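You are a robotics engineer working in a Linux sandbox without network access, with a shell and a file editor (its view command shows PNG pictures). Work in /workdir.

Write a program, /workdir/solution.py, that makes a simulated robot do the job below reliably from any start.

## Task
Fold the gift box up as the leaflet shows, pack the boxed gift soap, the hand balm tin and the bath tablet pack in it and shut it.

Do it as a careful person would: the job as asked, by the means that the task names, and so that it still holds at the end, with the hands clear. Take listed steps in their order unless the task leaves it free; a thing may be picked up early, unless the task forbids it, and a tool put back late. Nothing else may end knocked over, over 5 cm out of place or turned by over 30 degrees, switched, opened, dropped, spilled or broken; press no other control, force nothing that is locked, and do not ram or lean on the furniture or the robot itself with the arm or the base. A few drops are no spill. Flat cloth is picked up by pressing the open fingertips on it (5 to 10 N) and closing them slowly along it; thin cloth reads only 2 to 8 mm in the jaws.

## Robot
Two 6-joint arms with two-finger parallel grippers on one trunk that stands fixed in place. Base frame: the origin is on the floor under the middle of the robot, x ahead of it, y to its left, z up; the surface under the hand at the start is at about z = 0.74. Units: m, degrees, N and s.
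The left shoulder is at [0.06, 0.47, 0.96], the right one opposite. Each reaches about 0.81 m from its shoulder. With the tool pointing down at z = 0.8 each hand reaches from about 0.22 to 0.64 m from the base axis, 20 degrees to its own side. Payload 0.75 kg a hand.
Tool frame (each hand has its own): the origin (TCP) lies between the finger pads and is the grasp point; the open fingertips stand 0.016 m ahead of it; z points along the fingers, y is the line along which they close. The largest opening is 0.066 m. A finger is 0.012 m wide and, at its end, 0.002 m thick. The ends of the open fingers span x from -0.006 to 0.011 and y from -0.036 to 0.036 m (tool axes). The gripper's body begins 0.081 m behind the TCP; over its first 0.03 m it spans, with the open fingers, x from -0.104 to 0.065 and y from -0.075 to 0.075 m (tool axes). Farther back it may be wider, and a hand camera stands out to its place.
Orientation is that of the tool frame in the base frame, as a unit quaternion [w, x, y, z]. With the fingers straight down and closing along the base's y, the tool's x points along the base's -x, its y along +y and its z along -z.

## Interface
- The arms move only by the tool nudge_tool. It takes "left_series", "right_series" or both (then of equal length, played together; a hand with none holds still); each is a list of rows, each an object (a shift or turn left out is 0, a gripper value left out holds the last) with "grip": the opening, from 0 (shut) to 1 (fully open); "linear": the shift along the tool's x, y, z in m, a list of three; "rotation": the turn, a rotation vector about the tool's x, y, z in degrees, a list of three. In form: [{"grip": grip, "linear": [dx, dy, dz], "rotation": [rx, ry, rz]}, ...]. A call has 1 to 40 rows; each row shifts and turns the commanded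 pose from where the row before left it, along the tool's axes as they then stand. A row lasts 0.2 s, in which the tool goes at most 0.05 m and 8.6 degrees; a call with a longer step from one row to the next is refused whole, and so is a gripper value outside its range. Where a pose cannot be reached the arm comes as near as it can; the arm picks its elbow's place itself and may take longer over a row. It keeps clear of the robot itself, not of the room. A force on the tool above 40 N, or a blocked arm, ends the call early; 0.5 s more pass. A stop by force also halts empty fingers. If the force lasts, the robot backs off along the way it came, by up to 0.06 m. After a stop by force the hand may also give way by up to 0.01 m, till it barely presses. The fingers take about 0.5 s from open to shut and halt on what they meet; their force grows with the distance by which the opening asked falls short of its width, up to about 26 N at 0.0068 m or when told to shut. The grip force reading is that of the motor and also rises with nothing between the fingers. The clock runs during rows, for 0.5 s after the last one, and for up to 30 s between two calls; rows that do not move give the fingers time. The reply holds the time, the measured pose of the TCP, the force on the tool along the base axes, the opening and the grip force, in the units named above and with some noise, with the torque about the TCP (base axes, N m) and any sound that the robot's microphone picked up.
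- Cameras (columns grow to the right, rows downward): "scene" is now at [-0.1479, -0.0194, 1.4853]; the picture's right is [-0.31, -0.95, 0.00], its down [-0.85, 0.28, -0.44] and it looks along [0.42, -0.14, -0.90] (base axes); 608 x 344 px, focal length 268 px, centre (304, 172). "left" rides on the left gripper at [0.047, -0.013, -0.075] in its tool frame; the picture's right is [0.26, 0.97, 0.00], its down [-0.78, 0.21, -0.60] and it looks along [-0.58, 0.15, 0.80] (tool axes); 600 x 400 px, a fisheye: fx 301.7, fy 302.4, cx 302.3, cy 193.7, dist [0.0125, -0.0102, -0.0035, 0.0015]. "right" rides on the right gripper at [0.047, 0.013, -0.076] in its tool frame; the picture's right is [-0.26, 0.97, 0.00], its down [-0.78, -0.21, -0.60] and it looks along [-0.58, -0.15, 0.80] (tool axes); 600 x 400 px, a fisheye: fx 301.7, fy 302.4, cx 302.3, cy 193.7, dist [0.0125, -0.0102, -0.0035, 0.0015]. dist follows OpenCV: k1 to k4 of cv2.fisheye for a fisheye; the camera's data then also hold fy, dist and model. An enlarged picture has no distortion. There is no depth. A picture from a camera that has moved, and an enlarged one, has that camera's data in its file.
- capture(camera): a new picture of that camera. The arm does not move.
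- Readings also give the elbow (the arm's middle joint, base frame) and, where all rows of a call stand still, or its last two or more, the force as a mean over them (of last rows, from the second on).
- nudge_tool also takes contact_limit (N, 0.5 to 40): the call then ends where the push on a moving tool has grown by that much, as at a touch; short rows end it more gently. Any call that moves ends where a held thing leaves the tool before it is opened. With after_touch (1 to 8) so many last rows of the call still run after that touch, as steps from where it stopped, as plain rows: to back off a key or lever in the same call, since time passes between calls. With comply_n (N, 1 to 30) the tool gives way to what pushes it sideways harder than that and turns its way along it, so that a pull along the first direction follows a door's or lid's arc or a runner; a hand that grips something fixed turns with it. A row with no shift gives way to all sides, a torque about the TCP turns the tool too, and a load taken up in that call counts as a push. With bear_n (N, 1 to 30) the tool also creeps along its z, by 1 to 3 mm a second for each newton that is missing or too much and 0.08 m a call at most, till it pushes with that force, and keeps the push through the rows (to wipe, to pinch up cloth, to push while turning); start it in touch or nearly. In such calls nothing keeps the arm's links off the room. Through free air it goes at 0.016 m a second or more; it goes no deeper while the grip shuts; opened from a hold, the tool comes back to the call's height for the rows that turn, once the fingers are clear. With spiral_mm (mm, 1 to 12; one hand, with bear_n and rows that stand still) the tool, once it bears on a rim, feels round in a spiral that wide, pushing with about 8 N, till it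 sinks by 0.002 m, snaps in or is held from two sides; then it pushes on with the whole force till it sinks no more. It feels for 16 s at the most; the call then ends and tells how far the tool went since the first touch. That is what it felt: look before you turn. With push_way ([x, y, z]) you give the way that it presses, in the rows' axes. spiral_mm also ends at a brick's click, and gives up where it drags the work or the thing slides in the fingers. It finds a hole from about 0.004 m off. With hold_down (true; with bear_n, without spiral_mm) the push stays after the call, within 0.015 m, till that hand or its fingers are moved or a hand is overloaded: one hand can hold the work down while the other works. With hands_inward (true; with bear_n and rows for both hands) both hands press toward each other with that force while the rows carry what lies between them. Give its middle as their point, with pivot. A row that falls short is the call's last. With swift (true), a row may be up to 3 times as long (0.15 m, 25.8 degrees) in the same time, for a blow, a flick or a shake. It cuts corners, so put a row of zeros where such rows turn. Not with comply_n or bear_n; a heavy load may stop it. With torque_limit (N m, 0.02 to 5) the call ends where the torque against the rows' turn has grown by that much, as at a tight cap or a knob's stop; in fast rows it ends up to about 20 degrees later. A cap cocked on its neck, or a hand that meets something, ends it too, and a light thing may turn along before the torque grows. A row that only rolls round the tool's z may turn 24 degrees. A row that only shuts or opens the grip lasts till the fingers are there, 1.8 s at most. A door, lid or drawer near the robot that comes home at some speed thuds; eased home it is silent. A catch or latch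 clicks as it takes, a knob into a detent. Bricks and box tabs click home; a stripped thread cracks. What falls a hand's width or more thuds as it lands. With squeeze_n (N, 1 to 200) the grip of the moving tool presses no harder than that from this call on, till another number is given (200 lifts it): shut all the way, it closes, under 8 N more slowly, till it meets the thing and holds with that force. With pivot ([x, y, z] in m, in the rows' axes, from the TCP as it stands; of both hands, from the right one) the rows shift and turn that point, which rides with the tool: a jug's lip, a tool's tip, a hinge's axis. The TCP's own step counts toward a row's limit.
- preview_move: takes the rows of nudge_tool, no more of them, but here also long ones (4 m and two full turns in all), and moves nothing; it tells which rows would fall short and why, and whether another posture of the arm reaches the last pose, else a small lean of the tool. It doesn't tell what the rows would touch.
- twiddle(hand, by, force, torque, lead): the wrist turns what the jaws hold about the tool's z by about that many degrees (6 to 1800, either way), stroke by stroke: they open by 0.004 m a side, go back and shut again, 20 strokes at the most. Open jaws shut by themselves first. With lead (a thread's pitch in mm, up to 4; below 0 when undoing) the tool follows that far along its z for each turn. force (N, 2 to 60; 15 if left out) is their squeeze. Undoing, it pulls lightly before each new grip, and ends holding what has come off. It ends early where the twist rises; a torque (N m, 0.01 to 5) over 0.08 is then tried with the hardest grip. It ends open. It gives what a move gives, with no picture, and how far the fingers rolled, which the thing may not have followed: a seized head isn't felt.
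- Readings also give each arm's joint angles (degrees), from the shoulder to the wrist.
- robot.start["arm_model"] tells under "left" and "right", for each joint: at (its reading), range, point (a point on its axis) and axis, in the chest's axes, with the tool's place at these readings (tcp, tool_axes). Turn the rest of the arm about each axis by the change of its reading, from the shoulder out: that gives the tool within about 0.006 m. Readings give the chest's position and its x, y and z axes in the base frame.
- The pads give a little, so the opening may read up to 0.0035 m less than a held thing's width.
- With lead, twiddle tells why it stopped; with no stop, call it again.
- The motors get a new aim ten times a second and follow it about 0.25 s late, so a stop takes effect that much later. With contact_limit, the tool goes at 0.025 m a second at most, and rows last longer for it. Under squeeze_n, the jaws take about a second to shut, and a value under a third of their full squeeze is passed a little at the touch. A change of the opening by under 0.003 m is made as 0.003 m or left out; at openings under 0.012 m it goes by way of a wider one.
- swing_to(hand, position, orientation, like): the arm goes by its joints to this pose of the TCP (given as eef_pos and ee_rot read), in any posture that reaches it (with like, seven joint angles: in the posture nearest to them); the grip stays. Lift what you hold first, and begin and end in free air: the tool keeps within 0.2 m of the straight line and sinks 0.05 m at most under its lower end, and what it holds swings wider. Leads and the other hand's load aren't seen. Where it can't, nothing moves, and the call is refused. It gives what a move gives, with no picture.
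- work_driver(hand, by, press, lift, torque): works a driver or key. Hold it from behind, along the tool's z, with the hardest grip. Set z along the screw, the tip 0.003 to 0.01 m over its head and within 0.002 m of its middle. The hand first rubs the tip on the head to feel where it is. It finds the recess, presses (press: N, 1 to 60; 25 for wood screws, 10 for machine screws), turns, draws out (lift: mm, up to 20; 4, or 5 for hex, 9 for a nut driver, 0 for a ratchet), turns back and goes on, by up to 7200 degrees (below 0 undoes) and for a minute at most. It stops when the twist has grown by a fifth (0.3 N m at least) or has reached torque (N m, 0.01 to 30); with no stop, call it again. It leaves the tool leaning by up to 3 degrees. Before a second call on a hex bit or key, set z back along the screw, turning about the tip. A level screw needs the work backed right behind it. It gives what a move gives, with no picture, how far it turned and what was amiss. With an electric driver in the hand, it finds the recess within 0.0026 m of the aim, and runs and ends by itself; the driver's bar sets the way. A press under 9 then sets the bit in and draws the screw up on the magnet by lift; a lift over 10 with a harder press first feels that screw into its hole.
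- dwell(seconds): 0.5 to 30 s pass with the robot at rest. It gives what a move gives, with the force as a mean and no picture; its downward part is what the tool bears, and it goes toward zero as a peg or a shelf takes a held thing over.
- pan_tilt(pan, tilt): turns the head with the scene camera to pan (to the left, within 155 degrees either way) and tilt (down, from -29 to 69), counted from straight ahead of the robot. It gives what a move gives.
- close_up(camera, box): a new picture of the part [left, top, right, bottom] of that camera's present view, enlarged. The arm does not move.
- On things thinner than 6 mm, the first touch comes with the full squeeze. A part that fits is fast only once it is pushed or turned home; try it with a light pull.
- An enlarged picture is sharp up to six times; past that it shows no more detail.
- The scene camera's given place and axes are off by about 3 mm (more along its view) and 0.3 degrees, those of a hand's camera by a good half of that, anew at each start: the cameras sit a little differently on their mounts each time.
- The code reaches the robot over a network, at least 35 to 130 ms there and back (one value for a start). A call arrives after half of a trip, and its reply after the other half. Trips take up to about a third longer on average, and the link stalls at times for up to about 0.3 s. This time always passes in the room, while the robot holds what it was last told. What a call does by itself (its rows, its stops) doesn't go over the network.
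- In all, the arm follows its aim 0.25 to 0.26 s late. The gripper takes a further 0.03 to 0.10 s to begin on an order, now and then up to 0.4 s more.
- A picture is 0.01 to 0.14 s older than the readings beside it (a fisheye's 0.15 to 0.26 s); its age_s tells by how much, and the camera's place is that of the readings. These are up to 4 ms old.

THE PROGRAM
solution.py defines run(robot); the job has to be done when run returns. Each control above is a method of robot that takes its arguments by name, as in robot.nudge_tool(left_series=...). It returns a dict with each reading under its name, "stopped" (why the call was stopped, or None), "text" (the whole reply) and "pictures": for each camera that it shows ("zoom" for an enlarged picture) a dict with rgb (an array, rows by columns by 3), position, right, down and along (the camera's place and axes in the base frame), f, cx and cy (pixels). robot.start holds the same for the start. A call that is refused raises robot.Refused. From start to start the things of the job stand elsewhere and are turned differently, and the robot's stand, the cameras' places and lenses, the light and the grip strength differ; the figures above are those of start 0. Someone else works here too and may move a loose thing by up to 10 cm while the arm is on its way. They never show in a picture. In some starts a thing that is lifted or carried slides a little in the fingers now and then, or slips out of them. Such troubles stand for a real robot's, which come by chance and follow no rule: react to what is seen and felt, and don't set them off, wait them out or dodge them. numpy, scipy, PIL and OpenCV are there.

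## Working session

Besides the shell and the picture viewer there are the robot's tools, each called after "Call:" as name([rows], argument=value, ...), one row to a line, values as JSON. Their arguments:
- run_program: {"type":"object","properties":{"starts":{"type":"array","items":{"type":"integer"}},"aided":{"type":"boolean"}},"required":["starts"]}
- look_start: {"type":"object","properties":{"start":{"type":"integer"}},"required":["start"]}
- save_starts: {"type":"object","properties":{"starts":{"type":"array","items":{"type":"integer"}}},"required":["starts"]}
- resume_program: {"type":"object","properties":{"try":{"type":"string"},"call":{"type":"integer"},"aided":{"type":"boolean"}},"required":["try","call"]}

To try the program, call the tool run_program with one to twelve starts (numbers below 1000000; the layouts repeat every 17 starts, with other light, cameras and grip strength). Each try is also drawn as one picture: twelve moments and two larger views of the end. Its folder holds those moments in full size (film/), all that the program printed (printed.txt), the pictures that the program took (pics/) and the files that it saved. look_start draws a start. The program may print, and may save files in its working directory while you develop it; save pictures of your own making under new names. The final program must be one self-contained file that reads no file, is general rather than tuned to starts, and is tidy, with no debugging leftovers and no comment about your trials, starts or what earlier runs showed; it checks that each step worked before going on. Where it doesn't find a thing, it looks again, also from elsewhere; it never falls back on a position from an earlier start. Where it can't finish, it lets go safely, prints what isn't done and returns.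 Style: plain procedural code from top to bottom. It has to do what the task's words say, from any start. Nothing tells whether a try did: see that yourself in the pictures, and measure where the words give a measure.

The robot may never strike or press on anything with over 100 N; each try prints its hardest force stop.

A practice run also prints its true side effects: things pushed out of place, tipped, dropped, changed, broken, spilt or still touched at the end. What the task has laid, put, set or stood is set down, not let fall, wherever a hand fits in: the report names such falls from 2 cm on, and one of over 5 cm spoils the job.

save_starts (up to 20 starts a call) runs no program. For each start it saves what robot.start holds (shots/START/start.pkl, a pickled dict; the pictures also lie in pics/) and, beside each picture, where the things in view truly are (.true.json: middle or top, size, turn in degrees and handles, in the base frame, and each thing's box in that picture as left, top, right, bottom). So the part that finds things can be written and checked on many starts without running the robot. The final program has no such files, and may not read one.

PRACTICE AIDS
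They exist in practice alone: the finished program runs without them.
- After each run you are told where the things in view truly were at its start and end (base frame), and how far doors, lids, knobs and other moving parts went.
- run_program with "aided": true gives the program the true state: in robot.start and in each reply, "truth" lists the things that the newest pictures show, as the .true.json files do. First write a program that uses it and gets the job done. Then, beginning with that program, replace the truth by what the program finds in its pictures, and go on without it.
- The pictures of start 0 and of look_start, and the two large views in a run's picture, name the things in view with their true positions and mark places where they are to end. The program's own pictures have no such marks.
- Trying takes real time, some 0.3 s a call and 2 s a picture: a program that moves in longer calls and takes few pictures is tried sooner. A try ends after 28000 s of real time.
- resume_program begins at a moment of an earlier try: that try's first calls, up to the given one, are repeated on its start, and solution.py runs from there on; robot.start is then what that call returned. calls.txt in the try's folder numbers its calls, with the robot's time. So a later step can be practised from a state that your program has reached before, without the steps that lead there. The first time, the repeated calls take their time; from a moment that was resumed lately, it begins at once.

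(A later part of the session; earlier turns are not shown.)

Call:
run_program(starts=[1,5,10,13,15], aided=true)

```text
start 1: the program ran to its end; ended at 561 s after 354 calls; force stops 1, the hardest at 40 N; side effects: gift is still touched; picture: runs/061_start1/film.png
truly, at the start (base frame, m): gift box middle [0.466, 0.253, 0.741], turned -2.0 degrees; boxed gift soap middle [0.305, 0.032, 0.751], turned -40.0 degrees; gift box inside top [0.466, 0.255, 0.743], turned -2.0 degrees; hand balm tin middle [0.484, -0.071, 0.75], turned 73.0 degrees; bath tablet pack middle [0.529, -0.213, 0.75], turned -110.0 degrees; gift box left side middle [0.353, 0.256, 0.741], turned to -0.0 degrees (shut 90.0, open 0.0); gift box left back ear middle [0.357, 0.364, 0.741], turned to 0.0 degrees (shut 90.0, open 0.0); gift box left front ear middle [0.35, 0.149, 0.741], turned to -0.0 degrees (shut 90.0, open 0.0); gift box back wall middle [0.47, 0.361, 0.741], turned to -0.0 degrees (shut 90.0, open 0.0); gift box front wall middle [0.463, 0.145, 0.741], turned to -0.0 degrees (shut 90.0, open 0.0); gift box wall top middle [0.462, 0.115, 0.741], turned to -0.0 degrees (shut 90.0, open 0.0); gift box left lid wing middle [0.371, 0.471, 0.741], turned to 0.0 degrees (shut 90.0, open 0.0); gift box inner wall middle [0.461, 0.085, 0.741], turned to -0.0 degrees (shut 90.0, open 0.0); gift box right side middle [0.579, 0.249, 0.741], turned to -0.0 degrees (shut 90.0, open 0.0); gift box lid middle [0.473, 0.464, 0.741], turned to 0.0 degrees (shut 90.0, open 0.0); gift box right back ear middle [0.582, 0.357, 0.741], turned to 0.0 degrees (shut 90.0, open 0.0)
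truly, at the end (base frame, m): gift box middle [0.385, 0.034, 0.741], turned -4.0 degrees; boxed gift soap middle [0.312, -0.25, 0.751], turned -41.0 degrees; gift box inside top [0.385, 0.036, 0.743], turned -4.0 degrees; hand balm tin middle [0.414, -0.23, 0.75], turned 72.0 degrees; bath tablet pack middle [0.529, -0.213, 0.75], turned -110.0 degrees; gift box left front ear middle [0.322, -0.04, 0.768], turned to 89.6 degrees (shut 90.0, open 0.0); gift box front wall middle [0.379, -0.047, 0.768], turned to 89.5 degrees (shut 90.0, open 0.0); gift box inner wall middle [0.38, -0.04, 0.769], turned to 98.5 degrees (shut 90.0, open 0.0); gift box wall top middle [0.379, -0.044, 0.795], turned to 80.6 degrees (shut 90.0, open 0.0); gift box right side middle [0.471, 0.028, 0.768], turned to 90.0 degrees (shut 90.0, open 0.0); gift box right back ear middle [0.448, 0.111, 0.768], turned to 85.0 degrees (shut 90.0, open 0.0); gift box back wall middle [0.392, 0.142, 0.742], turned to 0.0 degrees (shut 90.0, open 0.0); gift box left side middle [0.299, 0.04, 0.768], turned to 90.0 degrees (shut 90.0, open 0.0); gift box right front ear middle [0.437, -0.048, 0.768], turned to 89.6 degrees (shut 90.0, open 0.0); gift box left back ear middle [0.333, 0.119, 0.768], turned to 85.1 degrees (shut 90.0, open 0.0); gift box lid middle [0.399, 0.245, 0.742], turned to -0.0 degrees (shut 90.0, open 0.0)
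truly, parts that move: gift box left side turns from 90 (shut) to 0 (open) degrees: -0 at the start, -0 to 156.8 on the way, 90 at the end; gift box left back ear turns from 90 (shut) to 0 (open) degrees: 0 at the start, -65.2 to 146.3 on the way, 85.1 at the end; gift box left front ear turns from 90 (shut) to 0 (open) degrees: -0 at the start, -65.2 to 148.2 on the way, 89.6 at the end; gift box back wall turns from 90 (shut) to 0 (open) degrees: -0 at the start, -1.2 to 0.4 on the way, 0 at the end; gift box front wall turns from 90 (shut) to 0 (open) degrees: -0 at the start, -0 to 90.2 on the way, 89.5 at the end; gift box wall top turns from 90 (shut) to 0 (open) degrees: -0 at the start, -0 to 97 on the way, 80.6 at the end; gift box left lid wing turns from 90 (shut) to 0 (open) degrees: 0 at the start, 0 to 0.1 on the way, 0.1 at the end; gift box inner wall turns from 90 (shut) to 0 (open) degrees: -0 at the start, -0 to 109.9 on the way, 98.5 at the end

start 5: the program ran to its end; ended at 1119 s after 687 calls; force stops 1, the hardest at 45 N; side effects: gift is still touched; picture: runs/061_start5/film.png
truly, at the start (base frame, m): gift box middle [0.288, 0.135, 0.741], turned 2.0 degrees; boxed gift soap middle [0.311, -0.141, 0.751], turned 177.0 degrees; gift box inside top [0.288, 0.137, 0.743], turned 2.0 degrees; hand balm tin middle [0.437, -0.065, 0.75], turned -41.0 degrees; bath tablet pack middle [0.535, -0.107, 0.75], turned -155.0 degrees; gift box inner wall middle [0.293, -0.032, 0.741], turned to -0.0 degrees (shut 90.0, open 0.0); gift box wall top middle [0.292, -0.003, 0.741], turned to -0.0 degrees (shut 90.0, open 0.0); gift box front wall middle [0.291, 0.027, 0.741], turned to -0.0 degrees (shut 90.0, open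 0.0); gift box right front ear middle [0.404, 0.031, 0.741], turned to -0.0 degrees (shut 90.0, open 0.0); gift box back wall middle [0.285, 0.243, 0.741], turned to -0.0 degrees (shut 90.0, open 0.0); gift box right side middle [0.401, 0.139, 0.741], turned to -0.0 degrees (shut 90.0, open 0.0); gift box right back ear middle [0.398, 0.246, 0.741], turned to 0.0 degrees (shut 90.0, open 0.0); gift box left front ear middle [0.178, 0.024, 0.741], turned to -0.0 degrees (shut 90.0, open 0.0); gift box left side middle [0.175, 0.132, 0.741], turned to -0.0 degrees (shut 90.0, open 0.0); gift box left back ear middle [0.172, 0.239, 0.741], turned to 0.0 degrees (shut 90.0, open 0.0); gift box lid middle [0.282, 0.346, 0.741], turned to 0.0 degrees (shut 90.0, open 0.0)
truly, at the end (base frame, m): gift box middle [0.423, 0.016, 0.741], turned 0.0 degrees; boxed gift soap middle [0.276, -0.232, 0.751], turned 173.0 degrees; gift box inside top [0.423, 0.017, 0.743], turned 0.0 degrees; hand balm tin middle [0.347, -0.333, 0.75], turned -41.0 degrees; bath tablet pack middle [0.458, -0.251, 0.75], turned -155.0 degrees; gift box inner wall middle [0.422, -0.059, 0.769], turned to 94.0 degrees (shut 90.0, open 0.0); gift box front wall middle [0.422, -0.066, 0.768], turned to 89.5 degrees (shut 90.0, open 0.0); gift box wall top middle [0.422, -0.063, 0.795], turned to 85.2 degrees (shut 90.0, open 0.0); gift box left lid wing middle [0.331, 0.23, 0.763], turned to 59.1 degrees (shut 90.0, open 0.0); gift box left front ear middle [0.365, -0.063, 0.768], turned to 89.6 degrees (shut 90.0, open 0.0); gift box left side middle [0.336, 0.016, 0.768], turned to 89.2 degrees (shut 90.0, open 0.0); gift box right front ear middle [0.48, -0.063, 0.768], turned to 89.6 degrees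 (shut 90.0, open 0.0); gift box right side middle [0.509, 0.016, 0.768], turned to 89.9 degrees (shut 90.0, open 0.0); gift box left back ear middle [0.365, 0.097, 0.768], turned to 83.4 degrees (shut 90.0, open 0.0); gift box right back ear middle [0.48, 0.096, 0.768], turned to 84.9 degrees (shut 90.0, open 0.0); gift box back wall middle [0.423, 0.124, 0.743], turned to 3.0 degrees (shut 90.0, open 0.0)
truly, parts that move: gift box inner wall turns from 90 (shut) to 0 (open) degrees: -0 at the start, -0 to 109.4 on the way, 94 at the end; gift box wall top turns from 90 (shut) to 0 (open) degrees: -0 at the start, -0 to 97.5 on the way, 85.2 at the end; gift box front wall turns from 90 (shut) to 0 (open) degrees: -0 at the start, -0 to 90.5 on the way, 89.5 at the end; gift box right front ear turns from 90 (shut) to 0 (open) degrees: -0 at the start, -63.3 to 144.5 on the way, 89.6 at the end; gift box back wall turns from 90 (shut) to 0 (open) degrees: -0 at the start, -1.2 to 90 on the way, 3 at the end; gift box right side turns from 90 (shut) to 0 (open) degrees: -0 at the start, -0 to 156.3 on the way, 89.9 at the end; gift box right back ear turns from 90 (shut) to 0 (open) degrees: 0 at the start, -61.4 to 146.8 on the way, 84.9 at the end; gift box left front ear turns from 90 (shut) to 0 (open) degrees: -0 at the start, -56.8 to 149.9 on the way, 89.6 at the end

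start 10: the program ran to its end; ended at 858 s after 543 calls; force stops 1, the hardest at 53 N; side effects: gift is still touched; gift left dust is still touched; picture: runs/061_start10/film.png
truly, at the start (base frame, m): gift box middle [0.414, 0.246, 0.741], turned 1.0 degrees; boxed gift soap middle [0.27, -0.099, 0.751], turned 109.0 degrees; gift box inside top [0.414, 0.248, 0.743], turned 1.0 degrees; hand balm tin middle [0.509, -0.038, 0.75], turned -21.0 degrees; bath tablet pack middle [0.425, -0.127, 0.75], turned 17.0 degrees; gift box inner wall middle [0.416, 0.078, 0.741], turned to -0.0 degrees (shut 90.0, open 0.0); gift box wall top middle [0.416, 0.108, 0.741], turned to -0.0 degrees (shut 90.0, open 0.0); gift box back wall middle [0.412, 0.354, 0.741], turned to -0.0 degrees (shut 90.0, open 0.0); gift box left front ear middle [0.302, 0.137, 0.741], turned to -0.0 degrees (shut 90.0, open 0.0); gift box left back ear middle [0.299, 0.352, 0.741], turned to 0.0 degrees (shut 90.0, open 0.0); gift box front wall middle [0.415, 0.138, 0.741], turned to -0.0 degrees (shut 90.0, open 0.0); gift box left side middle [0.301, 0.244, 0.741], turned to -0.0 degrees (shut 90.0, open 0.0); gift box lid middle [0.411, 0.457, 0.741], turned to 0.0 degrees (shut 90.0, open 0.0); gift box right back ear middle [0.525, 0.355, 0.741], turned to 0.0 degrees (shut 90.0, open 0.0); gift box right side middle [0.527, 0.248, 0.741], turned to -0.0 degrees (shut 90.0, open 0.0); gift box left lid wing middle [0.308, 0.459, 0.741], turned to 0.0 degrees (shut 90.0, open 0.0)
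truly, at the end (base frame, m): gift box middle [0.406, 0.003, 0.741], turned -10.0 degrees; boxed gift soap middle [0.289, -0.25, 0.751], turned 109.0 degrees; gift box inside top [0.407, 0.005, 0.743], turned -10.0 degrees; hand balm tin middle [0.496, -0.347, 0.75], turned -21.0 degrees; bath tablet pack middle [0.432, -0.251, 0.75], turned 17.0 degrees; gift box inner wall middle [0.394, -0.07, 0.769], turned to 90.9 degrees (shut 90.0, open 0.0); gift box front wall middle [0.393, -0.078, 0.768], turned to 89.5 degrees (shut 90.0, open 0.0); gift box wall top middle [0.393, -0.074, 0.795], turned to 88.4 degrees (shut 90.0, open 0.0); gift box left lid wing middle [0.35, 0.23, 0.765], turned to 58.5 degrees (shut 90.0, open 0.0); gift box left front ear middle [0.337, -0.065, 0.768], turned to 89.6 degrees (shut 90.0, open 0.0); gift box right front ear middle [0.45, -0.084, 0.768], turned to 89.6 degrees (shut 90.0, open 0.0); gift box left side middle [0.321, 0.018, 0.768], turned to 89.9 degrees (shut 90.0, open 0.0); gift box right side middle [0.492, -0.011, 0.768], turned to 89.7 degrees (shut 90.0, open 0.0); gift box left back ear middle [0.363, 0.092, 0.768], turned to 85.6 degrees (shut 90.0, open 0.0); gift box right back ear middle [0.476, 0.073, 0.768], turned to 84.8 degrees (shut 90.0, open 0.0); gift box back wall middle [0.424, 0.11, 0.744], turned to 4.7 degrees (shut 90.0, open 0.0)
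truly, parts that move: gift box inner wall turns from 90 (shut) to 0 (open) degrees: -0 at the start, -0 to 109.6 on the way, 90.9 at the end; gift box wall top turns from 90 (shut) to 0 (open) degrees: -0 at the start, -0 to 96.8 on the way, 88.4 at the end; gift box back wall turns from 90 (shut) to 0 (open) degrees: -0 at the start, -1 to 88.7 on the way, 4.7 at the end; gift box left front ear turns from 90 (shut) to 0 (open) degrees: -0 at the start, -63.4 to 149 on the way, 89.6 at the end; gift box left back ear turns from 90 (shut) to 0 (open) degrees: 0 at the start, -63.3 to 147 on the way, 85.6 at the end; gift box front wall turns from 90 (shut) to 0 (open) degrees: -0 at the start, -0 to 90.5 on the way, 89.5 at the end; gift box left side turns from 90 (shut) to 0 (open) degrees: -0 at the start, -0 to 156.2 on the way, 89.9 at the end; gift box lid turns from 90 (shut) to 0 (open) degrees: 0 at the start, -7.2 to 11.6 on the way, -3.3 at the end

start 13: the program ran to its end; ended at 528 s after 326 calls; force stops 1, the hardest at 40 N; side effects: gift is still touched; picture: runs/061_start13/film.png
truly, at the start (base frame, m): gift box middle [0.322, 0.106, 0.741], turned 9.0 degrees; boxed gift soap middle [0.34, -0.24, 0.751], turned 61.0 degrees; gift box inside top [0.322, 0.108, 0.743], turned 9.0 degrees; hand balm tin middle [0.32, -0.147, 0.75], turned -97.0 degrees; bath tablet pack middle [0.52, -0.106, 0.75], turned 116.0 degrees; gift box right side middle [0.434, 0.123, 0.741], turned to -0.0 degrees (shut 90.0, open 0.0); gift box front wall middle [0.339, -0.001, 0.741], turned to -0.0 degrees (shut 90.0, open 0.0); gift box back wall middle [0.305, 0.213, 0.741], turned to -0.0 degrees (shut 90.0, open 0.0);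 gift box left side middle [0.21, 0.088, 0.741], turned to -0.0 degrees (shut 90.0, open 0.0); gift box wall top middle [0.343, -0.031, 0.741], turned to -0.0 degrees (shut 90.0, open 0.0); gift box right front ear middle [0.45, 0.017, 0.741], turned to -0.0 degrees (shut 90.0, open 0.0); gift box right back ear middle [0.417, 0.23, 0.741], turned to 0.0 degrees (shut 90.0, open 0.0); gift box left front ear middle [0.227, -0.018, 0.741], turned to -0.0 degrees (shut 90.0, open 0.0); gift box inner wall middle [0.348, -0.06, 0.741], turned to -0.0 degrees (shut 90.0, open 0.0); gift box left back ear middle [0.194, 0.195, 0.741], turned to 0.0 degrees (shut 90.0, open 0.0); gift box lid middle [0.289, 0.315, 0.741], turned to 0.0 degrees (shut 90.0, open 0.0)
truly, at the end (base frame, m): gift box middle [0.385, 0.042, 0.741], turned -3.0 degrees; boxed gift soap middle [0.34, -0.24, 0.751], turned 61.0 degrees; gift box inside top [0.385, 0.043, 0.743], turned -3.0 degrees; hand balm tin middle [0.453, -0.247, 0.75], turned -97.0 degrees; bath tablet pack middle [0.496, -0.347, 0.75], turned 116.0 degrees; gift box left front ear middle [0.323, -0.033, 0.768], turned to 89.6 degrees (shut 90.0, open 0.0); gift box front wall middle [0.38, -0.04, 0.768], turned to 89.7 degrees (shut 90.0, open 0.0); gift box inner wall middle [0.38, -0.033, 0.77], turned to 104.4 degrees (shut 90.0, open 0.0); gift box wall top middle [0.38, -0.037, 0.795], turned to 74.5 degrees (shut 90.0, open 0.0); gift box right side middle [0.471, 0.036, 0.768], turned to 90.4 degrees (shut 90.0, open 0.0); gift box right back ear middle [0.447, 0.119, 0.768], turned to 84.5 degrees (shut 90.0, open 0.0); gift box back wall middle [0.391, 0.15, 0.742], turned to 0.0 degrees (shut 90.0, open 0.0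); gift box left side middle [0.299, 0.047, 0.768], turned to 90.2 degrees (shut 90.0, open 0.0); gift box right front ear middle [0.437, -0.04, 0.768], turned to 89.6 degrees (shut 90.0, open 0.0); gift box left back ear middle [0.333, 0.126, 0.768], turned to 83.9 degrees (shut 90.0, open 0.0); gift box lid middle [0.398, 0.253, 0.741], turned to -0.0 degrees (shut 90.0, open 0.0)
truly, parts that move: gift box right side turns from 90 (shut) to 0 (open) degrees: -0 at the start, -0 to 157.3 on the way, 90.4 at the end; gift box front wall turns from 90 (shut) to 0 (open) degrees: -0 at the start, -0 to 90.5 on the way, 89.7 at the end; gift box back wall turns from 90 (shut) to 0 (open) degrees: -0 at the start, -1.2 to 1 on the way, 0 at the end; gift box left side turns from 90 (shut) to 0 (open) degrees: -0 at the start, -0 to 153.3 on the way, 90.2 at the end; gift box wall top turns from 90 (shut) to 0 (open) degrees: -0 at the start, -0 to 97.3 on the way, 74.5 at the end; gift box right front ear turns from 90 (shut) to 0 (open) degrees: -0 at the start, -66.4 to 148.8 on the way, 89.6 at the end; gift box right back ear turns from 90 (shut) to 0 (open) degrees: 0 at the start, -64.3 to 145.5 on the way, 84.5 at the end; gift box left front ear turns from 90 (shut) to 0 (open) degrees: -0 at the start, -53.2 to 149.8 on the way, 89.6 at the end

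start 15: the program ran to its end; ended at 795 s after 502 calls; force stops 1, the hardest at 49 N; side effects: gift is still touched; gift left dust is still touched; picture: runs/061_start15/film.png
truly, at the start (base frame, m): gift box middle [0.324, 0.164, 0.741], turned -12.0 degrees; boxed gift soap middle [0.392, -0.099, 0.751], turned 127.0 degrees; gift box inside top [0.324, 0.166, 0.743], turned -12.0 degrees; hand balm tin middle [0.289, -0.209, 0.75], turned -162.0 degrees; bath tablet pack middle [0.388, -0.205, 0.75], turned -159.0 degrees; gift box inner wall middle [0.288, 0.0, 0.741], turned to -0.0 degrees (shut 90.0, open 0.0); gift box left side middle [0.213, 0.188, 0.741], turned to -0.0 degrees (shut 90.0, open 0.0); gift box front wall middle [0.3, 0.058, 0.741], turned to -0.0 degrees (shut 90.0, open 0.0); gift box left front ear middle [0.19, 0.083, 0.741], turned to -0.0 degrees (shut 90.0, open 0.0); gift box right front ear middle [0.411, 0.035, 0.741], turned to -0.0 degrees (shut 90.0, open 0.0); gift box wall top middle [0.294, 0.029, 0.741], turned to -0.0 degrees (shut 90.0, open 0.0); gift box back wall middle [0.347, 0.27, 0.741], turned to -0.0 degrees (shut 90.0, open 0.0); gift box left back ear middle [0.236, 0.293, 0.741], turned to 0.0 degrees (shut 90.0, open 0.0); gift box right side middle [0.434, 0.14, 0.741], turned to -0.0 degrees (shut 90.0, open 0.0); gift box right back ear middle [0.457, 0.245, 0.741], turned to 0.0 degrees (shut 90.0, open 0.0); tape dispenser middle [0.698, -0.37, 0.776], turned -78.0 degrees
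truly, at the end (base frame, m): gift box middle [0.39, 0.045, 0.741], turned -4.0 degrees; boxed gift soap middle [0.353, -0.329, 0.751], turned 128.0 degrees; gift box inside top [0.39, 0.047, 0.743], turned -4.0 degrees; hand balm tin middle [0.275, -0.251, 0.75], turned -162.0 degrees; bath tablet pack middle [0.456, -0.249, 0.75], turned -160.0 degrees; gift box inner wall middle [0.385, -0.029, 0.768], turned to 88.2 degrees (shut 90.0, open 0.0); gift box front wall middle [0.384, -0.037, 0.768], turned to 89.5 degrees (shut 90.0, open 0.0); gift box wall top middle [0.385, -0.033, 0.794], turned to 91.0 degrees (shut 90.0, open 0.0); gift box left lid wing middle [0.309, 0.264, 0.763], turned to 54.8 degrees (shut 90.0, open 0.0); gift box left front ear middle [0.328, -0.03, 0.768], turned to 89.6 degrees (shut 90.0, open 0.0); gift box left side middle [0.303, 0.051, 0.768], turned to 89.9 degrees (shut 90.0, open 0.0); gift box right front ear middle [0.442, -0.037, 0.768], turned to 89.6 degrees (shut 90.0, open 0.0); gift box right side middle [0.476, 0.04, 0.768], turned to 89.8 degrees (shut 90.0, open 0.0); gift box left back ear middle [0.337, 0.129, 0.768], turned to 84.7 degrees (shut 90.0, open 0.0); gift box right back ear middle [0.452, 0.122, 0.768], turned to 84.7 degrees (shut 90.0, open 0.0); gift box back wall middle [0.396, 0.153, 0.741], turned to -0.0 degrees (shut 90.0, open 0.0)
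truly, parts that move: gift box inner wall turns from 90 (shut) to 0 (open) degrees: -0 at the start, -0 to 109.4 on the way, 88.2 at the end; gift box left side turns from 90 (shut) to 0 (open) degrees: -0 at the start, -0 to 156.9 on the way, 89.9 at the end; gift box front wall turns from 90 (shut) to 0 (open) degrees: -0 at the start, -0 to 90.5 on the way, 89.5 at the end; gift box left front ear turns from 90 (shut) to 0 (open) degrees: -0 at the start, -65.5 to 149.5 on the way, 89.6 at the end; gift box right front ear turns from 90 (shut) to 0 (open) degrees: -0 at the start, -69.1 to 148.9 on the way, 89.6 at the end; gift box wall top turns from 90 (shut) to 0 (open) degrees: -0 at the start, -0 to 96.8 on the way, 91 at the end; gift box back wall turns from 90 (shut) to 0 (open) degrees: -0 at the start, -1.2 to 88.8 on the way, -0 at the end; gift box left back ear turns from 90 (shut) to 0 (open) degrees: 0 at the start, -65.5 to 145.8 on the way, 84.7 at the end
```

```bash
cd /workdir && ls && wc -l dev/*.py && ls runs | tail -20
```

```text
__pycache__
dev
mk
old
pics
runs
shots
solution.py
start0
tmp
   44 dev/aided.py
   30 dev/base0.py
   67 dev/dbg.py
  124 dev/dry.py
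    4 dev/ed.py
  458 dev/folds.py
  179 dev/hands.py
  107 dev/kin.py
   11 dev/kin0.py
   12 dev/lib.py
   98 dev/model.py
  181 dev/motion.py
   96 dev/room.py
   36 dev/setup.py
   19 dev/show.py
  178 dev/steps.py
   12 dev/tgift.py
   86 dev/things.py
  183 dev/vision.py
   16 dev/x_full.py
    5 dev/x_t.py
 1946 total
055_start6
055_start7
055_start8
056_start0
056_start12
056_start3
056_start7
057_start0
057_start11
057_start14
057_start3
057_start7
058_start14
059_start11
060_start3
061_start1
061_start10
061_start13
061_start15
061_start5
```

```bash
cd /workdir && cat dev/folds.py
```

```text
# ---------------------------------------------------------------- coming, holding and sliding
HELD = {'spot': None}


def arrive(robot, hand, target, clear=0.1):
    """Swing to this height over a pose and come down to it."""
    over = (np.r_[target[0][:2], max(TABLE + clear, target[0][2])], target[1], target[2])
    swing(robot, hand, *over[:2])
    move(robot, hand, over, over, target, step=0.04)


def lift(robot, hand, clear=0.1):
    tip, axes = goal(hand)[:2]
    move(robot, hand, (tip, axes), (np.r_[tip[:2], max(tip[2], TABLE + clear)], axes))


def leave(robot, hand, clear=0.1):
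    lift(robot, hand, clear)
    swing(robot, hand, *PARK[hand])


def release(robot):
    if HELD['spot']:
        leave(robot, HOLDS[HELD['spot']][0])
    HELD['spot'] = None


def press(robot, spot, force):
    """Press the card to the table with both fingertips; returns whether they have met the spot."""
    hand = HOLDS[spot][0]
    arrive(robot, hand, holding(spot, 12))
    move(robot, hand, holding(spot), holding(spot, force=force), step=0.006)
    observe(robot)
    return np.linalg.norm((where(hand)[0] - holding(spot)[0])[:2]) < 0.012


def carried_to(hand, place, share=1.0):
    """The hand's fingertips and axes when it has gone so far along with the box to this place."""
    tip, axes = goal(hand)[:2]
    x, y, yaw = box_place() + share * (place - box_place())
    spin = rz(yaw - BOX['yaw'])
    return np.array([x, y, TABLE]) + spin @ (tip - at(0, 0, 0)), spin @ axes


def slide(robot, hands, place):
    """Slide the unfinished box to this place under these hands."""
    if all([press(robot, SLIDING[hand], 12) for hand in hands]):
        count = 1 + int(max(np.linalg.norm(carried_to(hand, place)[0] - goal(hand)[0]) for hand in hands) / 0.01)
        ways = {hand: unit(carried_to(hand, place)[0] - goal(hand)[0]) for hand in hands}
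        play(robot, **{hand: [pose(*carried_to(hand, place, max(k, 0) / count), None, min(2 * k + 6, 6) * way - 12 * EZ)
                              for k in range(-2, count + 1)] for hand, way in ways.items()})
        for hand, way in ways.items():
            insist(robot, hand, way, 14, 0.003)
        say('slid', *hands)
        BOX.update(zip(('x', 'y', 'yaw'), place))
    play(robot, **{hand: route(hand, [(where(hand)[0], goal(hand)[1], None, -8 * EZ)]) for hand in hands})
    for hand in hands:
        leave(robot, hand)


def tow(robot, place):
    """Take the finished front wall in the right hand and move the box to this place."""
    arrive(robot, 'right', towing(70, 40))
    observe(robot)
    move(robot, 'right', towing(70, 40), towing(30, 40))
    move(robot, 'right', *[towing(30, 0)] * 6, squeeze_n=12)
    move(robot, 'right', carried_to('right', place), step=0.015)
    settle(robot, 'right', 0.002)
    BOX.update(zip(('x', 'y', 'yaw'), place))
    say('towed', 'right')
    move(robot, 'right', *[towing(30, 40)] * 3, squeeze_n=200)
    leave(robot, 'right')


def relocate(robot, poses):
    """Bring the box to a place with more room for these riding poses."""
    pressing = {hand: riding(hand, holding(spot), holding(spot, 95)) for hand, spot in SLIDING.items()}
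    both = pressing['left'] + pressing['right']
    release(robot)
    if BOX['inner'] > 60:
        tow(robot, best_place(poses + riding('right', towing(30, 40), towing(100, 40)))[1])
    elif BOX['front'] > 25:
        slide(robot, ['left'], best_place(poses + pressing['left'], [BOX['yaw']])[1])
    elif box_leeway(box_place(), both) > 0:
        slide(robot, HANDS, best_place(poses + both)[1])
    else:
        hand = max(HANDS, key=lambda hand: box_leeway(box_place(), pressing[hand]))
        slide(robot, [hand], best_place(both, [BOX['yaw']])[1])
    observe(robot)


def make_room(robot, poses):
    """Move the box till there is room for these riding poses, or as much as is to be had."""
    for moves in range(6):
        now = box_leeway(box_place(), poses)
        if now >= 12 - moves or now >= best_place(poses)[0] - 4 - moves:
            say('plan %.0f' % now)
            return
        say('plan %.0f -> %.0f at %s' % (now, best_place(poses)[0], np.round(best_place(poses)[1] * [1000, 1000, 1])))
        relocate(robot, poses)
    raise Trouble('the box could not be brought to a place with room')


def prepare(robot, spot, poses):
    """Have the box held at this spot, in a place with room for these riding poses."""
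    for _ in range(3):
        make_room(robot, poses + riding(HOLDS[spot][0], holding(spot), holding(spot, 95)))
        if HELD['spot'] != spot:
            release(robot)
            HELD['spot'] = spot
            if not press(robot, spot, 20):
                release(robot)
        if HELD['spot']:
            return
    raise Trouble('the box could not be held')


def together(robot, hand, path, force=NO_PUSH):
    """Follow a path while the other hand, which holds the card, takes up this sideways force as well."""
    tip, axes, grip, push = goal(OTHER[hand])
    braced = route(OTHER[hand], [(tip, axes, grip, rz(BOX['yaw']) @ force + EZ * push[2])])
    play(robot, **{hand: path, OTHER[hand]: braced})


# ---------------------------------------------------------------- folding one panel
def catch(robot, hand, edge, harder=0):
    """Catch a flat panel's edge with one corner of a fingertip, lift it a little by friction and roll the other
    corner under it."""
    nip = edge['nip'] + harder
    arrive(robot, hand, catching(edge, 8, 12))
    move(robot, hand, catching(edge, 8, -1), catching(edge, 8, -1, -2 * EZ), step=0.005)
    table = in_box(where(hand)[0])[2] - in_box(catching(edge, 8, 0)[0])[2]
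    push = -nip * edge['out'] - EZ
    together(robot, hand, route(hand, [catching(edge, 0, table - 1), catching(edge, 0, table - 1, push)], 0.003),
             0.4 * nip * edge['out'])
    say('nipped %.1f' % table, hand)
    move(robot, hand, *(catching(edge, -0.5, table, push, *how) for how in ((12, 14), (34, 14), (34, 0))), step=0.003)
    say('rolled', hand)


def bend_side(robot, hand, name, harder, angle=158):
    """Bend a side far over and hold it there, so that it springs back to upright."""
    edge, start = EDGES[name], max(20, BOX[name] - 15)
    if BOX[name] < 35:
        catch(robot, hand, edge, harder)
    else:
        arrive(robot, hand, carrying(edge, start))
    way = [carrying(edge, a, max(0, 8 - a / 9) * (start == 20), 3, 6 + a / 45) for a in np.arange(start, angle - 19, 10)]
    together(robot, hand, route(hand, way, 0.01))
    move(robot, hand, carrying(edge, angle, 0, 9), step=0.008)
    for _ in range(3):
        wait(robot, 3)
        insist(robot, hand, rz(BOX['yaw']) @ (cos_sin(angle)[0] * EZ - cos_sin(angle)[1] * edge['out']), 16)
    say('bent', hand)
    move(robot, hand, *(carrying(edge, a) for a in np.arange(angle - 15, 64, -15)), step=0.015)
    leave(robot, hand)


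def bend_ear(robot, hand, s, e, start, angle, seconds):
    """Take an ear between the loosely open jaws and swing it inward about its hinge."""
    arrive(robot, hand, forking(s, e, start, 48, back=25))
    move(robot, hand, forking(s, e, start, 24),
         *(forking(s, e, a, np.interp(a, [-30, -5], [24, 13]), 0.7) for a in np.linspace(start, angle, 30)[1:]))
    say('ear bent', hand)
    wait(robot, seconds)
    move(robot, hand, *(forking(s, e, a, 18) for a in np.arange(angle - 10, 90, -5)), forking(s, e, 85, 36, back=18))
    leave(robot, hand)


def square_side(robot, hand, s):
    """Push a side upright, till its ears stand on the floor."""
    arrive(robot, hand, squaring(s, 108, 42))
    move(robot, hand, squaring(s, 87, 42, 2), step=0.008)
    say('square', hand)
    move(robot, hand, squaring(s, 106, 42))
    leave(robot, hand)


def raise_front(robot, hand, harder):
    edge = EDGES['front']
    catch(robot, hand, edge, harder)
    way = [carrying(edge, a, max(0, 4 - a / 12), 1.5, 6 + a / 8) for a in np.arange(12, 97, 6)]
    together(robot, hand, route(hand, way, 0.012))
    say('wall up', hand)
    move(robot, hand, *(carrying(edge, a, depth=18) for a in (90, 75, 60, 45)))
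    leave(robot, hand, 0.13)


def roll_inner(robot, hand):
    """Push the leaning front wall upright and roll the inner wall over the ears."""
    end_y = min(-81.6 - 113.4 * cos_sin(BOX['front'])[0], -150)
    end_z = min(113.4 * cos_sin(BOX['front'])[1], 80)
    arrive(robot, hand, astride(end_y - 20, end_z, 25, 50), 0.14)
    move(robot, hand, astride(end_y - 8, end_z - 22, 25, 50), astride(-140, 58, 25, 50))
    move(robot, hand, astride(-115, 78, 25, 50), astride(-85, 88, 25, 50, 2 * EY), step=0.012)
    say('pushed', hand)
    move(robot, hand, *(rolling(a) for a in np.arange(75, -81, -7.75)), step=0.008)
    say('rolled', hand)


def roll_again(robot, hand):
    """The same for a wall that is rolled already and has sprung open."""
    arrive(robot, hand, astride(-140, 32, 35, OPENING, finger=-EY), 0.13)
    move(robot, hand, astride(-84, 36, 35, OPENING, finger=-EY), step=0.012)
    say('pushed', hand)
    move(robot, hand, *(rolling(a) for a in np.arange(-10, -81, -7.75)), step=0.008)
    say('rolled', hand)


def seat_tabs(robot, hand):
    """Squeeze the inner wall against the front wall, then stroke it down so that its tabs find their slots;
    returns whether the two walls came together."""
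    def low(opening, force=0.0):
        return astride(-83.5, 9, 0, opening, -force * EZ, finger=-EY)

    move(robot, hand, astride(-84, 20, 0, 30, finger=-EY), low(32), step=0.005)
    for _ in range(5):
        move(robot, hand, *(low(opening) for opening in (24, 24, 16, 16, 12, 12, 8, 8, 0, 0, 0)))
        say('squeezed', hand)
        together = LAST[hand + '_opening'] < 0.0105
        if together:
            move(robot, hand, low(0, 22), squeeze_n=7)
            wait(robot, 1.5)
            say('drawn', hand)
            break
    move(robot, hand, *[astride(-92, 9, 0, 34, -6 * EZ, finger=-EY)] * 3, squeeze_n=200)
    say('opened', hand)
    leave(robot, hand)
    return together


def press_tabs(robot, hand, force):
    arrive(robot, hand, on_front(-30, -71, 66, 0, 20))
    settle(robot, hand)
    move(robot, hand, on_front(-30, -71, 56, 0, 20, 5), on_front(-30, -71, 56, 0, 20, force), step=0.004)
    wait(robot, 1)
    say('pressed', hand)
    leave(robot, hand)


def raise_back(robot, hand, harder):
    """Lift the lid's end, pinch it and swing it up till the back wall stands against the ears."""
    catch(robot, hand, EDGES['back'], harder)
    way = [carrying(EDGES['back'], 3, 4, 1, 6), scooping(6, 30, 8, 66, -3), scooping(9, 48, 22, 66, -1),
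           scooping(24, 60, 30, 40)]
    together(robot, hand, route(hand, way, 0.012))
    move(robot, hand, scooping(28, 62, 30, 20), scooping(28, 62, 30, 8), *[scooping(28, 62, 30, 0)] * 3)
    say('pinched', hand)
    move(robot, hand, *(scooping(a, 90 - a, 30, 0, 4) for a in np.arange(32, 97, 4)))
    say('back up', hand)
    wait(robot, 4)
    move(robot, hand, *(scooping(a, 90 - a, 30, 0) for a in np.arange(90, 54, -5)))
    move(robot, hand, scooping(52, 38, 30, 30), scooping(50, 38, 30, 30), scooping(50, 38, -15, 30))
    leave(robot, hand, 0.25)


def bend_wing(robot, hand, s, angle=128):
    """Pinch a wing of the sloping lid and turn it inward about its hinge."""
    start = BOX[SIDES[s] + ' wing']
    arrive(robot, hand, on_wing(s, start, 40, 55), 0.15)
    move(robot, hand, on_wing(s, start, 40), *[on_wing(s, start, 0)] * 3)
    move(robot, hand, *(on_wing(s, a, 0) for a in np.linspace(start, angle, 21)[1:]))
    say('wing bent', hand)
    wait(robot, 4)
    rest = 0.6 * angle
    move(robot, hand, *(on_wing(s, a, 0) for a in np.arange(angle - 7, rest, -7)))
    move(robot, hand, on_wing(s, rest, 24), on_wing(s, rest, 24), on_wing(s, rest, 24, 55))
    leave(robot, hand, 0.19)


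def crimp_wing(robot, hand, s, angle, seconds):
    """Take the corner between the lid and a half-bent wing in the jaws and squeeze the wing over."""
    start = min(BOX[SIDES[s] + ' wing'], 90)
    arrive(robot, hand, crimping(s, start, 14, 50, 16), 0.15)
    move(robot, hand, crimping(s, start, 14, 8, 14), crimping(s, start, 8), step=0.015)
    say('cornered', hand)
    move(robot, hand, *(crimping(s, a) for a in np.linspace(start, angle, 12)), crimping(s, angle))
    say('crimped', hand)
    wait(robot, seconds)
    move(robot, hand, *(crimping(s, a, 2) for a in np.linspace(angle, 95, 8)[1:]), crimping(s, 90, 14, 8, 14),
         crimping(s, 90, 14, 55, 16))
    leave(robot, hand, 0.19)


def bend_flap(robot, hand, angle=135, low=15):
    """Pinch the lid's flap and turn it over, lowering the lid to make room for the wrist."""
    slope, start, rest = lid_slope(), BOX['flap'], 0.6 * angle
    arrive(robot, hand, on_flap(slope, start, 40, 45), 0.15)
    move(robot, hand, on_flap(slope, start, 40), *[on_flap(slope, start, 0)] * 3)
    move(robot, hand, *(on_flap(*both, 0) for both in np.linspace((slope, start), (low, angle), 21)[1:]))
    say('flap bent', hand)
    wait(robot, 4)
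    move(robot, hand, *(on_flap(*both, 0) for both in np.linspace((low, angle), (slope, rest), 11)[1:]))
    move(robot, hand, on_flap(slope, rest, 24), on_flap(slope, rest, 24), on_flap(slope, rest, 24, 45))
    leave(robot, hand, 0.2)


def push_lid_over(robot):
    """With the right hand on the front wall, push the lid over till its wings are inside the sides."""
    slope = lid_slope()
    arrive(robot, 'right', on_front(0, -77, 66, 50, 50))
    move(robot, 'right', on_front(0, -77, 58, 50, 50, 10), step=0.004)
    arrive(robot, 'left', behind_lid(slope, 12, out=205), 0.15)
    move(robot, 'left', behind_lid(slope, 12))
    move(robot, 'left', *(behind_lid(a, 0, 0.7) for a in np.linspace(slope, 140, 22)))
    say('pushed', 'left', 'right')
    move(robot, 'right', on_front(0, -77, 58, 50, 50), on_front(0, -150, 80, 50, 50))
    leave(robot, 'right')
    move(robot, 'left', behind_lid(150, 0, 1), behind_lid(152, 0, 1, 75, 40))


def tuck_flap(robot):
    """Take the lid over from the left hand, which then backs the box, and steer the flap in behind the front wall."""
    slope, flap = lid_slope(), BOX['flap']
    arrive(robot, 'right', tucking(slope, flap, back=50), 0.15)
    move(robot, 'right', tucking(slope, flap, back=10), tucking(slope + 1, flap), step=0.01)
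    move(robot, 'left', behind_lid(slope, 15, 0, 75, 40), behind_box(15, 115), behind_box(15), behind_box(0))
    say('blocked', 'left', 'right')
    play(robot, right=route('right', [tucking(156, 90, 1.5), tucking(158, 105, 2.5), tucking(159, 113, 3)], 0.004),
         left=route('left', [behind_box(0, force=f) for f in (1, 2, 2.5)]))
    move(robot, 'right', tucking(163, 110, 3), tucking(167, 105, 2.5, down=26, weight=1.5),
         tucking(172, 98, 2, down=17, weight=2.5), step=0.004)
    say('entered', 'left', 'right')
    play(robot, right=route('right', [on_lid(-53, 74, 10, 2.5)], 0.006), left=route('left', [behind_box(0)]))
    for z, force in ((66, 2.5), (57, 3), (56, 7)):
        if where('right')[0][2] > goal('right')[0][2] + 0.009:
            break
        move(robot, 'right', on_lid(-55, z, 5, force), step=0.005)
        say('pressed', 'left', 'right')
    wait(robot, 3)
    move(robot, 'left', behind_box(15))
    leave(robot, 'left')
    leave(robot, 'right')


# ---------------------------------------------------------------- carrying the gifts
GIFT_SEATS = {'soap': (26, 22, 30), 'tin': (-42, 25, 20), 'tablets': (-22, -28, 30)}    # x, y and the most lean there


def gripping(place, yaw, grasp, height, opening):
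    """The jaws across a gift that lies with its length along yaw, with the pads' middle at this height."""
    twist, lean, roll = grasp
    axes = rz(yaw + twist) @ posture(lean, 0, 0) @ rz(roll)
    tip = np.r_[place[:2], TABLE + height / 1000] + axes @ [-np.mean(TIP_EDGE), 0, 7] / 1000
    return pose(tip, axes, opening / OPENING)


def grasps(gift, most_lean):
    """(turn against the gift's length, lean along it, roll), the more upright ones first."""
    twists = range(0, 360, 15) if gift['name'] == 'tin' else (0, 180)
    return [(twist, -lean, roll) for lean in range(0, most_lean + 1, 5) for twist in twists for roll in (0, 180)]


def grasp_leeway(hand, gift, grasp):
    """The least leeway of a hand that takes a gift, also between its open fingers and the other gifts."""
    low, high = (gripping(gift['place'], gift['yaw'], grasp, z, OPENING) for z in (13, 92))
    half = GIFT_SIZES[gift['name']][1] / 2 + 9
    fingers = low[0] + np.array([(x, y * side, 0) for x in (-6, 15) for y in (half, half + 7)
                                 for side in (1, -1)]) @ low[1].T / 1000
    others = [gift_distance(other, fingers).min() * 3 + 6 for other in loose_gifts() if other is not gift]
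    return min([ROOMY, leeway(hand, *low), leeway(hand, *high)] + others)


def carry_leeway(hand, gift, grasp, place, yaw):
    start, end = (gripping(p, y, grasp, 92, 0) for p, y in ((gift['place'], gift['yaw']), (place, yaw)))
    path = [start] + line(start, end, 0.05, 20) + [gripping(place, yaw, grasp, 13, 0)]
    least = min(leeway(hand, *step) for step in path)
    if least > -50 and np.abs(np.diff([inverse(hand, *step[:2]) for step in path], axis=0)).max() > 60:
        return -100.0
    return min(least, ROOMY)


def plan_packing(gift):
    """(leeway, grasp, place, yaw) of the right hand's best way to put a gift in its seat."""
    *seat, most_lean = GIFT_SEATS[gift['name']]
    plans = []
    for grasp in grasps(gift, most_lean):
        least, yaw = grasp_leeway('right', gift, grasp), BOX['yaw'] - grasp[0]
        if least > 0:
            least = min(least, carry_leeway('right', gift, grasp, at(*seat, 0), yaw))
        plans.append((least + 0.15 * grasp[1], least, grasp, at(*seat, 0), yaw))
    return max(plans, key=lambda plan: plan[0])[1:]


def plan_shifting(gift, zone):
    """(hand, grasp, place, height) to take a gift out of this zone of points, or else nearer to the right hand."""
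    others = [other for other in loose_gifts() if other is not gift]
    outline, plans = box_outline(BOX), []
    spots = [np.array([x, y, 0]) for x in np.arange(0.27, 0.56, 0.02) for y in np.arange(-0.37, 0.06, 0.02)]
    for spot in spots:
        there = dict(gift, place=spot)
        if (room_at('table', spot) < 55 or gift_distance(there, outline).min() < 25
                or any(gift_distance(other, spot[None])[0] < 78 for other in others)):
            continue
        way = np.linspace(gift['place'], spot, 12)
        blocked = any(gift_distance(other, way[1:]).min() < 55 for other in others)
        blocked |= any(gift_distance(dict(gift, place=p), outline).min() < 5 for p in way[2:])
        far = max(0, np.linalg.norm((spot - shoulder('right'))[:2]) - 0.46)
        cost = (gift_distance(there, zone).min() < 40) + 3 * far + 0.1 * blocked + np.linalg.norm(way[-1, :2] - way[0, :2])
        plans.append((cost, spot, 45 if blocked else 18))
    plans.sort(key=lambda plan: plan[0])
    for least in (8, 0):
        for hand in ('right', 'left'):
            usable = sorted(((grasp_leeway(hand, gift, grasp), grasp) for grasp in grasps(gift, 35)),
                            key=lambda pair: -pair[0] - 0.3 * pair[1][1])
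            usable = [grasp for room, grasp in usable if room > least][:6]
            for _, spot, height in plans if usable else ():
                for grasp in usable:
                    if carry_leeway(hand, gift, grasp, spot, gift['yaw']) > least:
                        return hand, grasp, spot, height
    raise Trouble('the %s is out of reach' % gift['name'])


def take_gift(robot, hand, gift, grasp):
    """Look at a gift from close above and grip it; returns whether it is in the jaws."""
    width = GIFT_SIZES[gift['name']][1]

    def at_height(z, opening=min(OPENING, width + 18)):
        return gripping(gift['place'], gift['yaw'], grasp, z, opening)

    arrive(robot, hand, at_height(70, OPENING))
    if not sight_gift(robot, hand, gift) or grasp_leeway(hand, gift, grasp) < -3:
        return False
    move(robot, hand, at_height(70), at_height(42))
    settle(robot, hand)
    move(robot, hand, at_height(13), step=0.012)
    if where(hand)[0][2] > goal(hand)[0][2] + 0.008:
        return False
    move(robot, hand, *[at_height(13, 0)] * 6, squeeze_n=10)
    say('gripped', hand)
    if abs(1000 * LAST[hand + '_opening'] - width + 1) > 5:
        move(robot, hand, *[at_height(13)] * 3, squeeze_n=200)
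        return False
    return True


def carry_gift(robot, hand, gift, grasp, place, yaw, height, floor):
    """Move a gift at this height and set it down on the table or the box's floor; returns whether it got there."""
    width = GIFT_SIZES[gift['name']][1]
    arrived = take_gift(robot, hand, gift, grasp)
    if arrived:
        try:
            move(robot, hand, gripping(gift['place'], gift['yaw'], grasp, height, 0), carrying=True)
            move(robot, hand, gripping(place, yaw, grasp, height, 0), carrying=True)
            settle(robot, hand)
            move(robot, hand, gripping(place, yaw, grasp, floor + 12, 0), step=0.012, carrying=True)
            arrived = 1000 * LAST[hand + '_opening'] > width - 10
        except Trouble as trouble:
            if 'left the tool' not in str(trouble):
                raise
            arrived = False
        say('down', hand)
        tip, axes = goal(hand)[:2]
        move(robot, hand, *[(tip, axes, (width + 6) / OPENING)] * 3, squeeze_n=200)
    leave(robot, hand)
    return arrived
```

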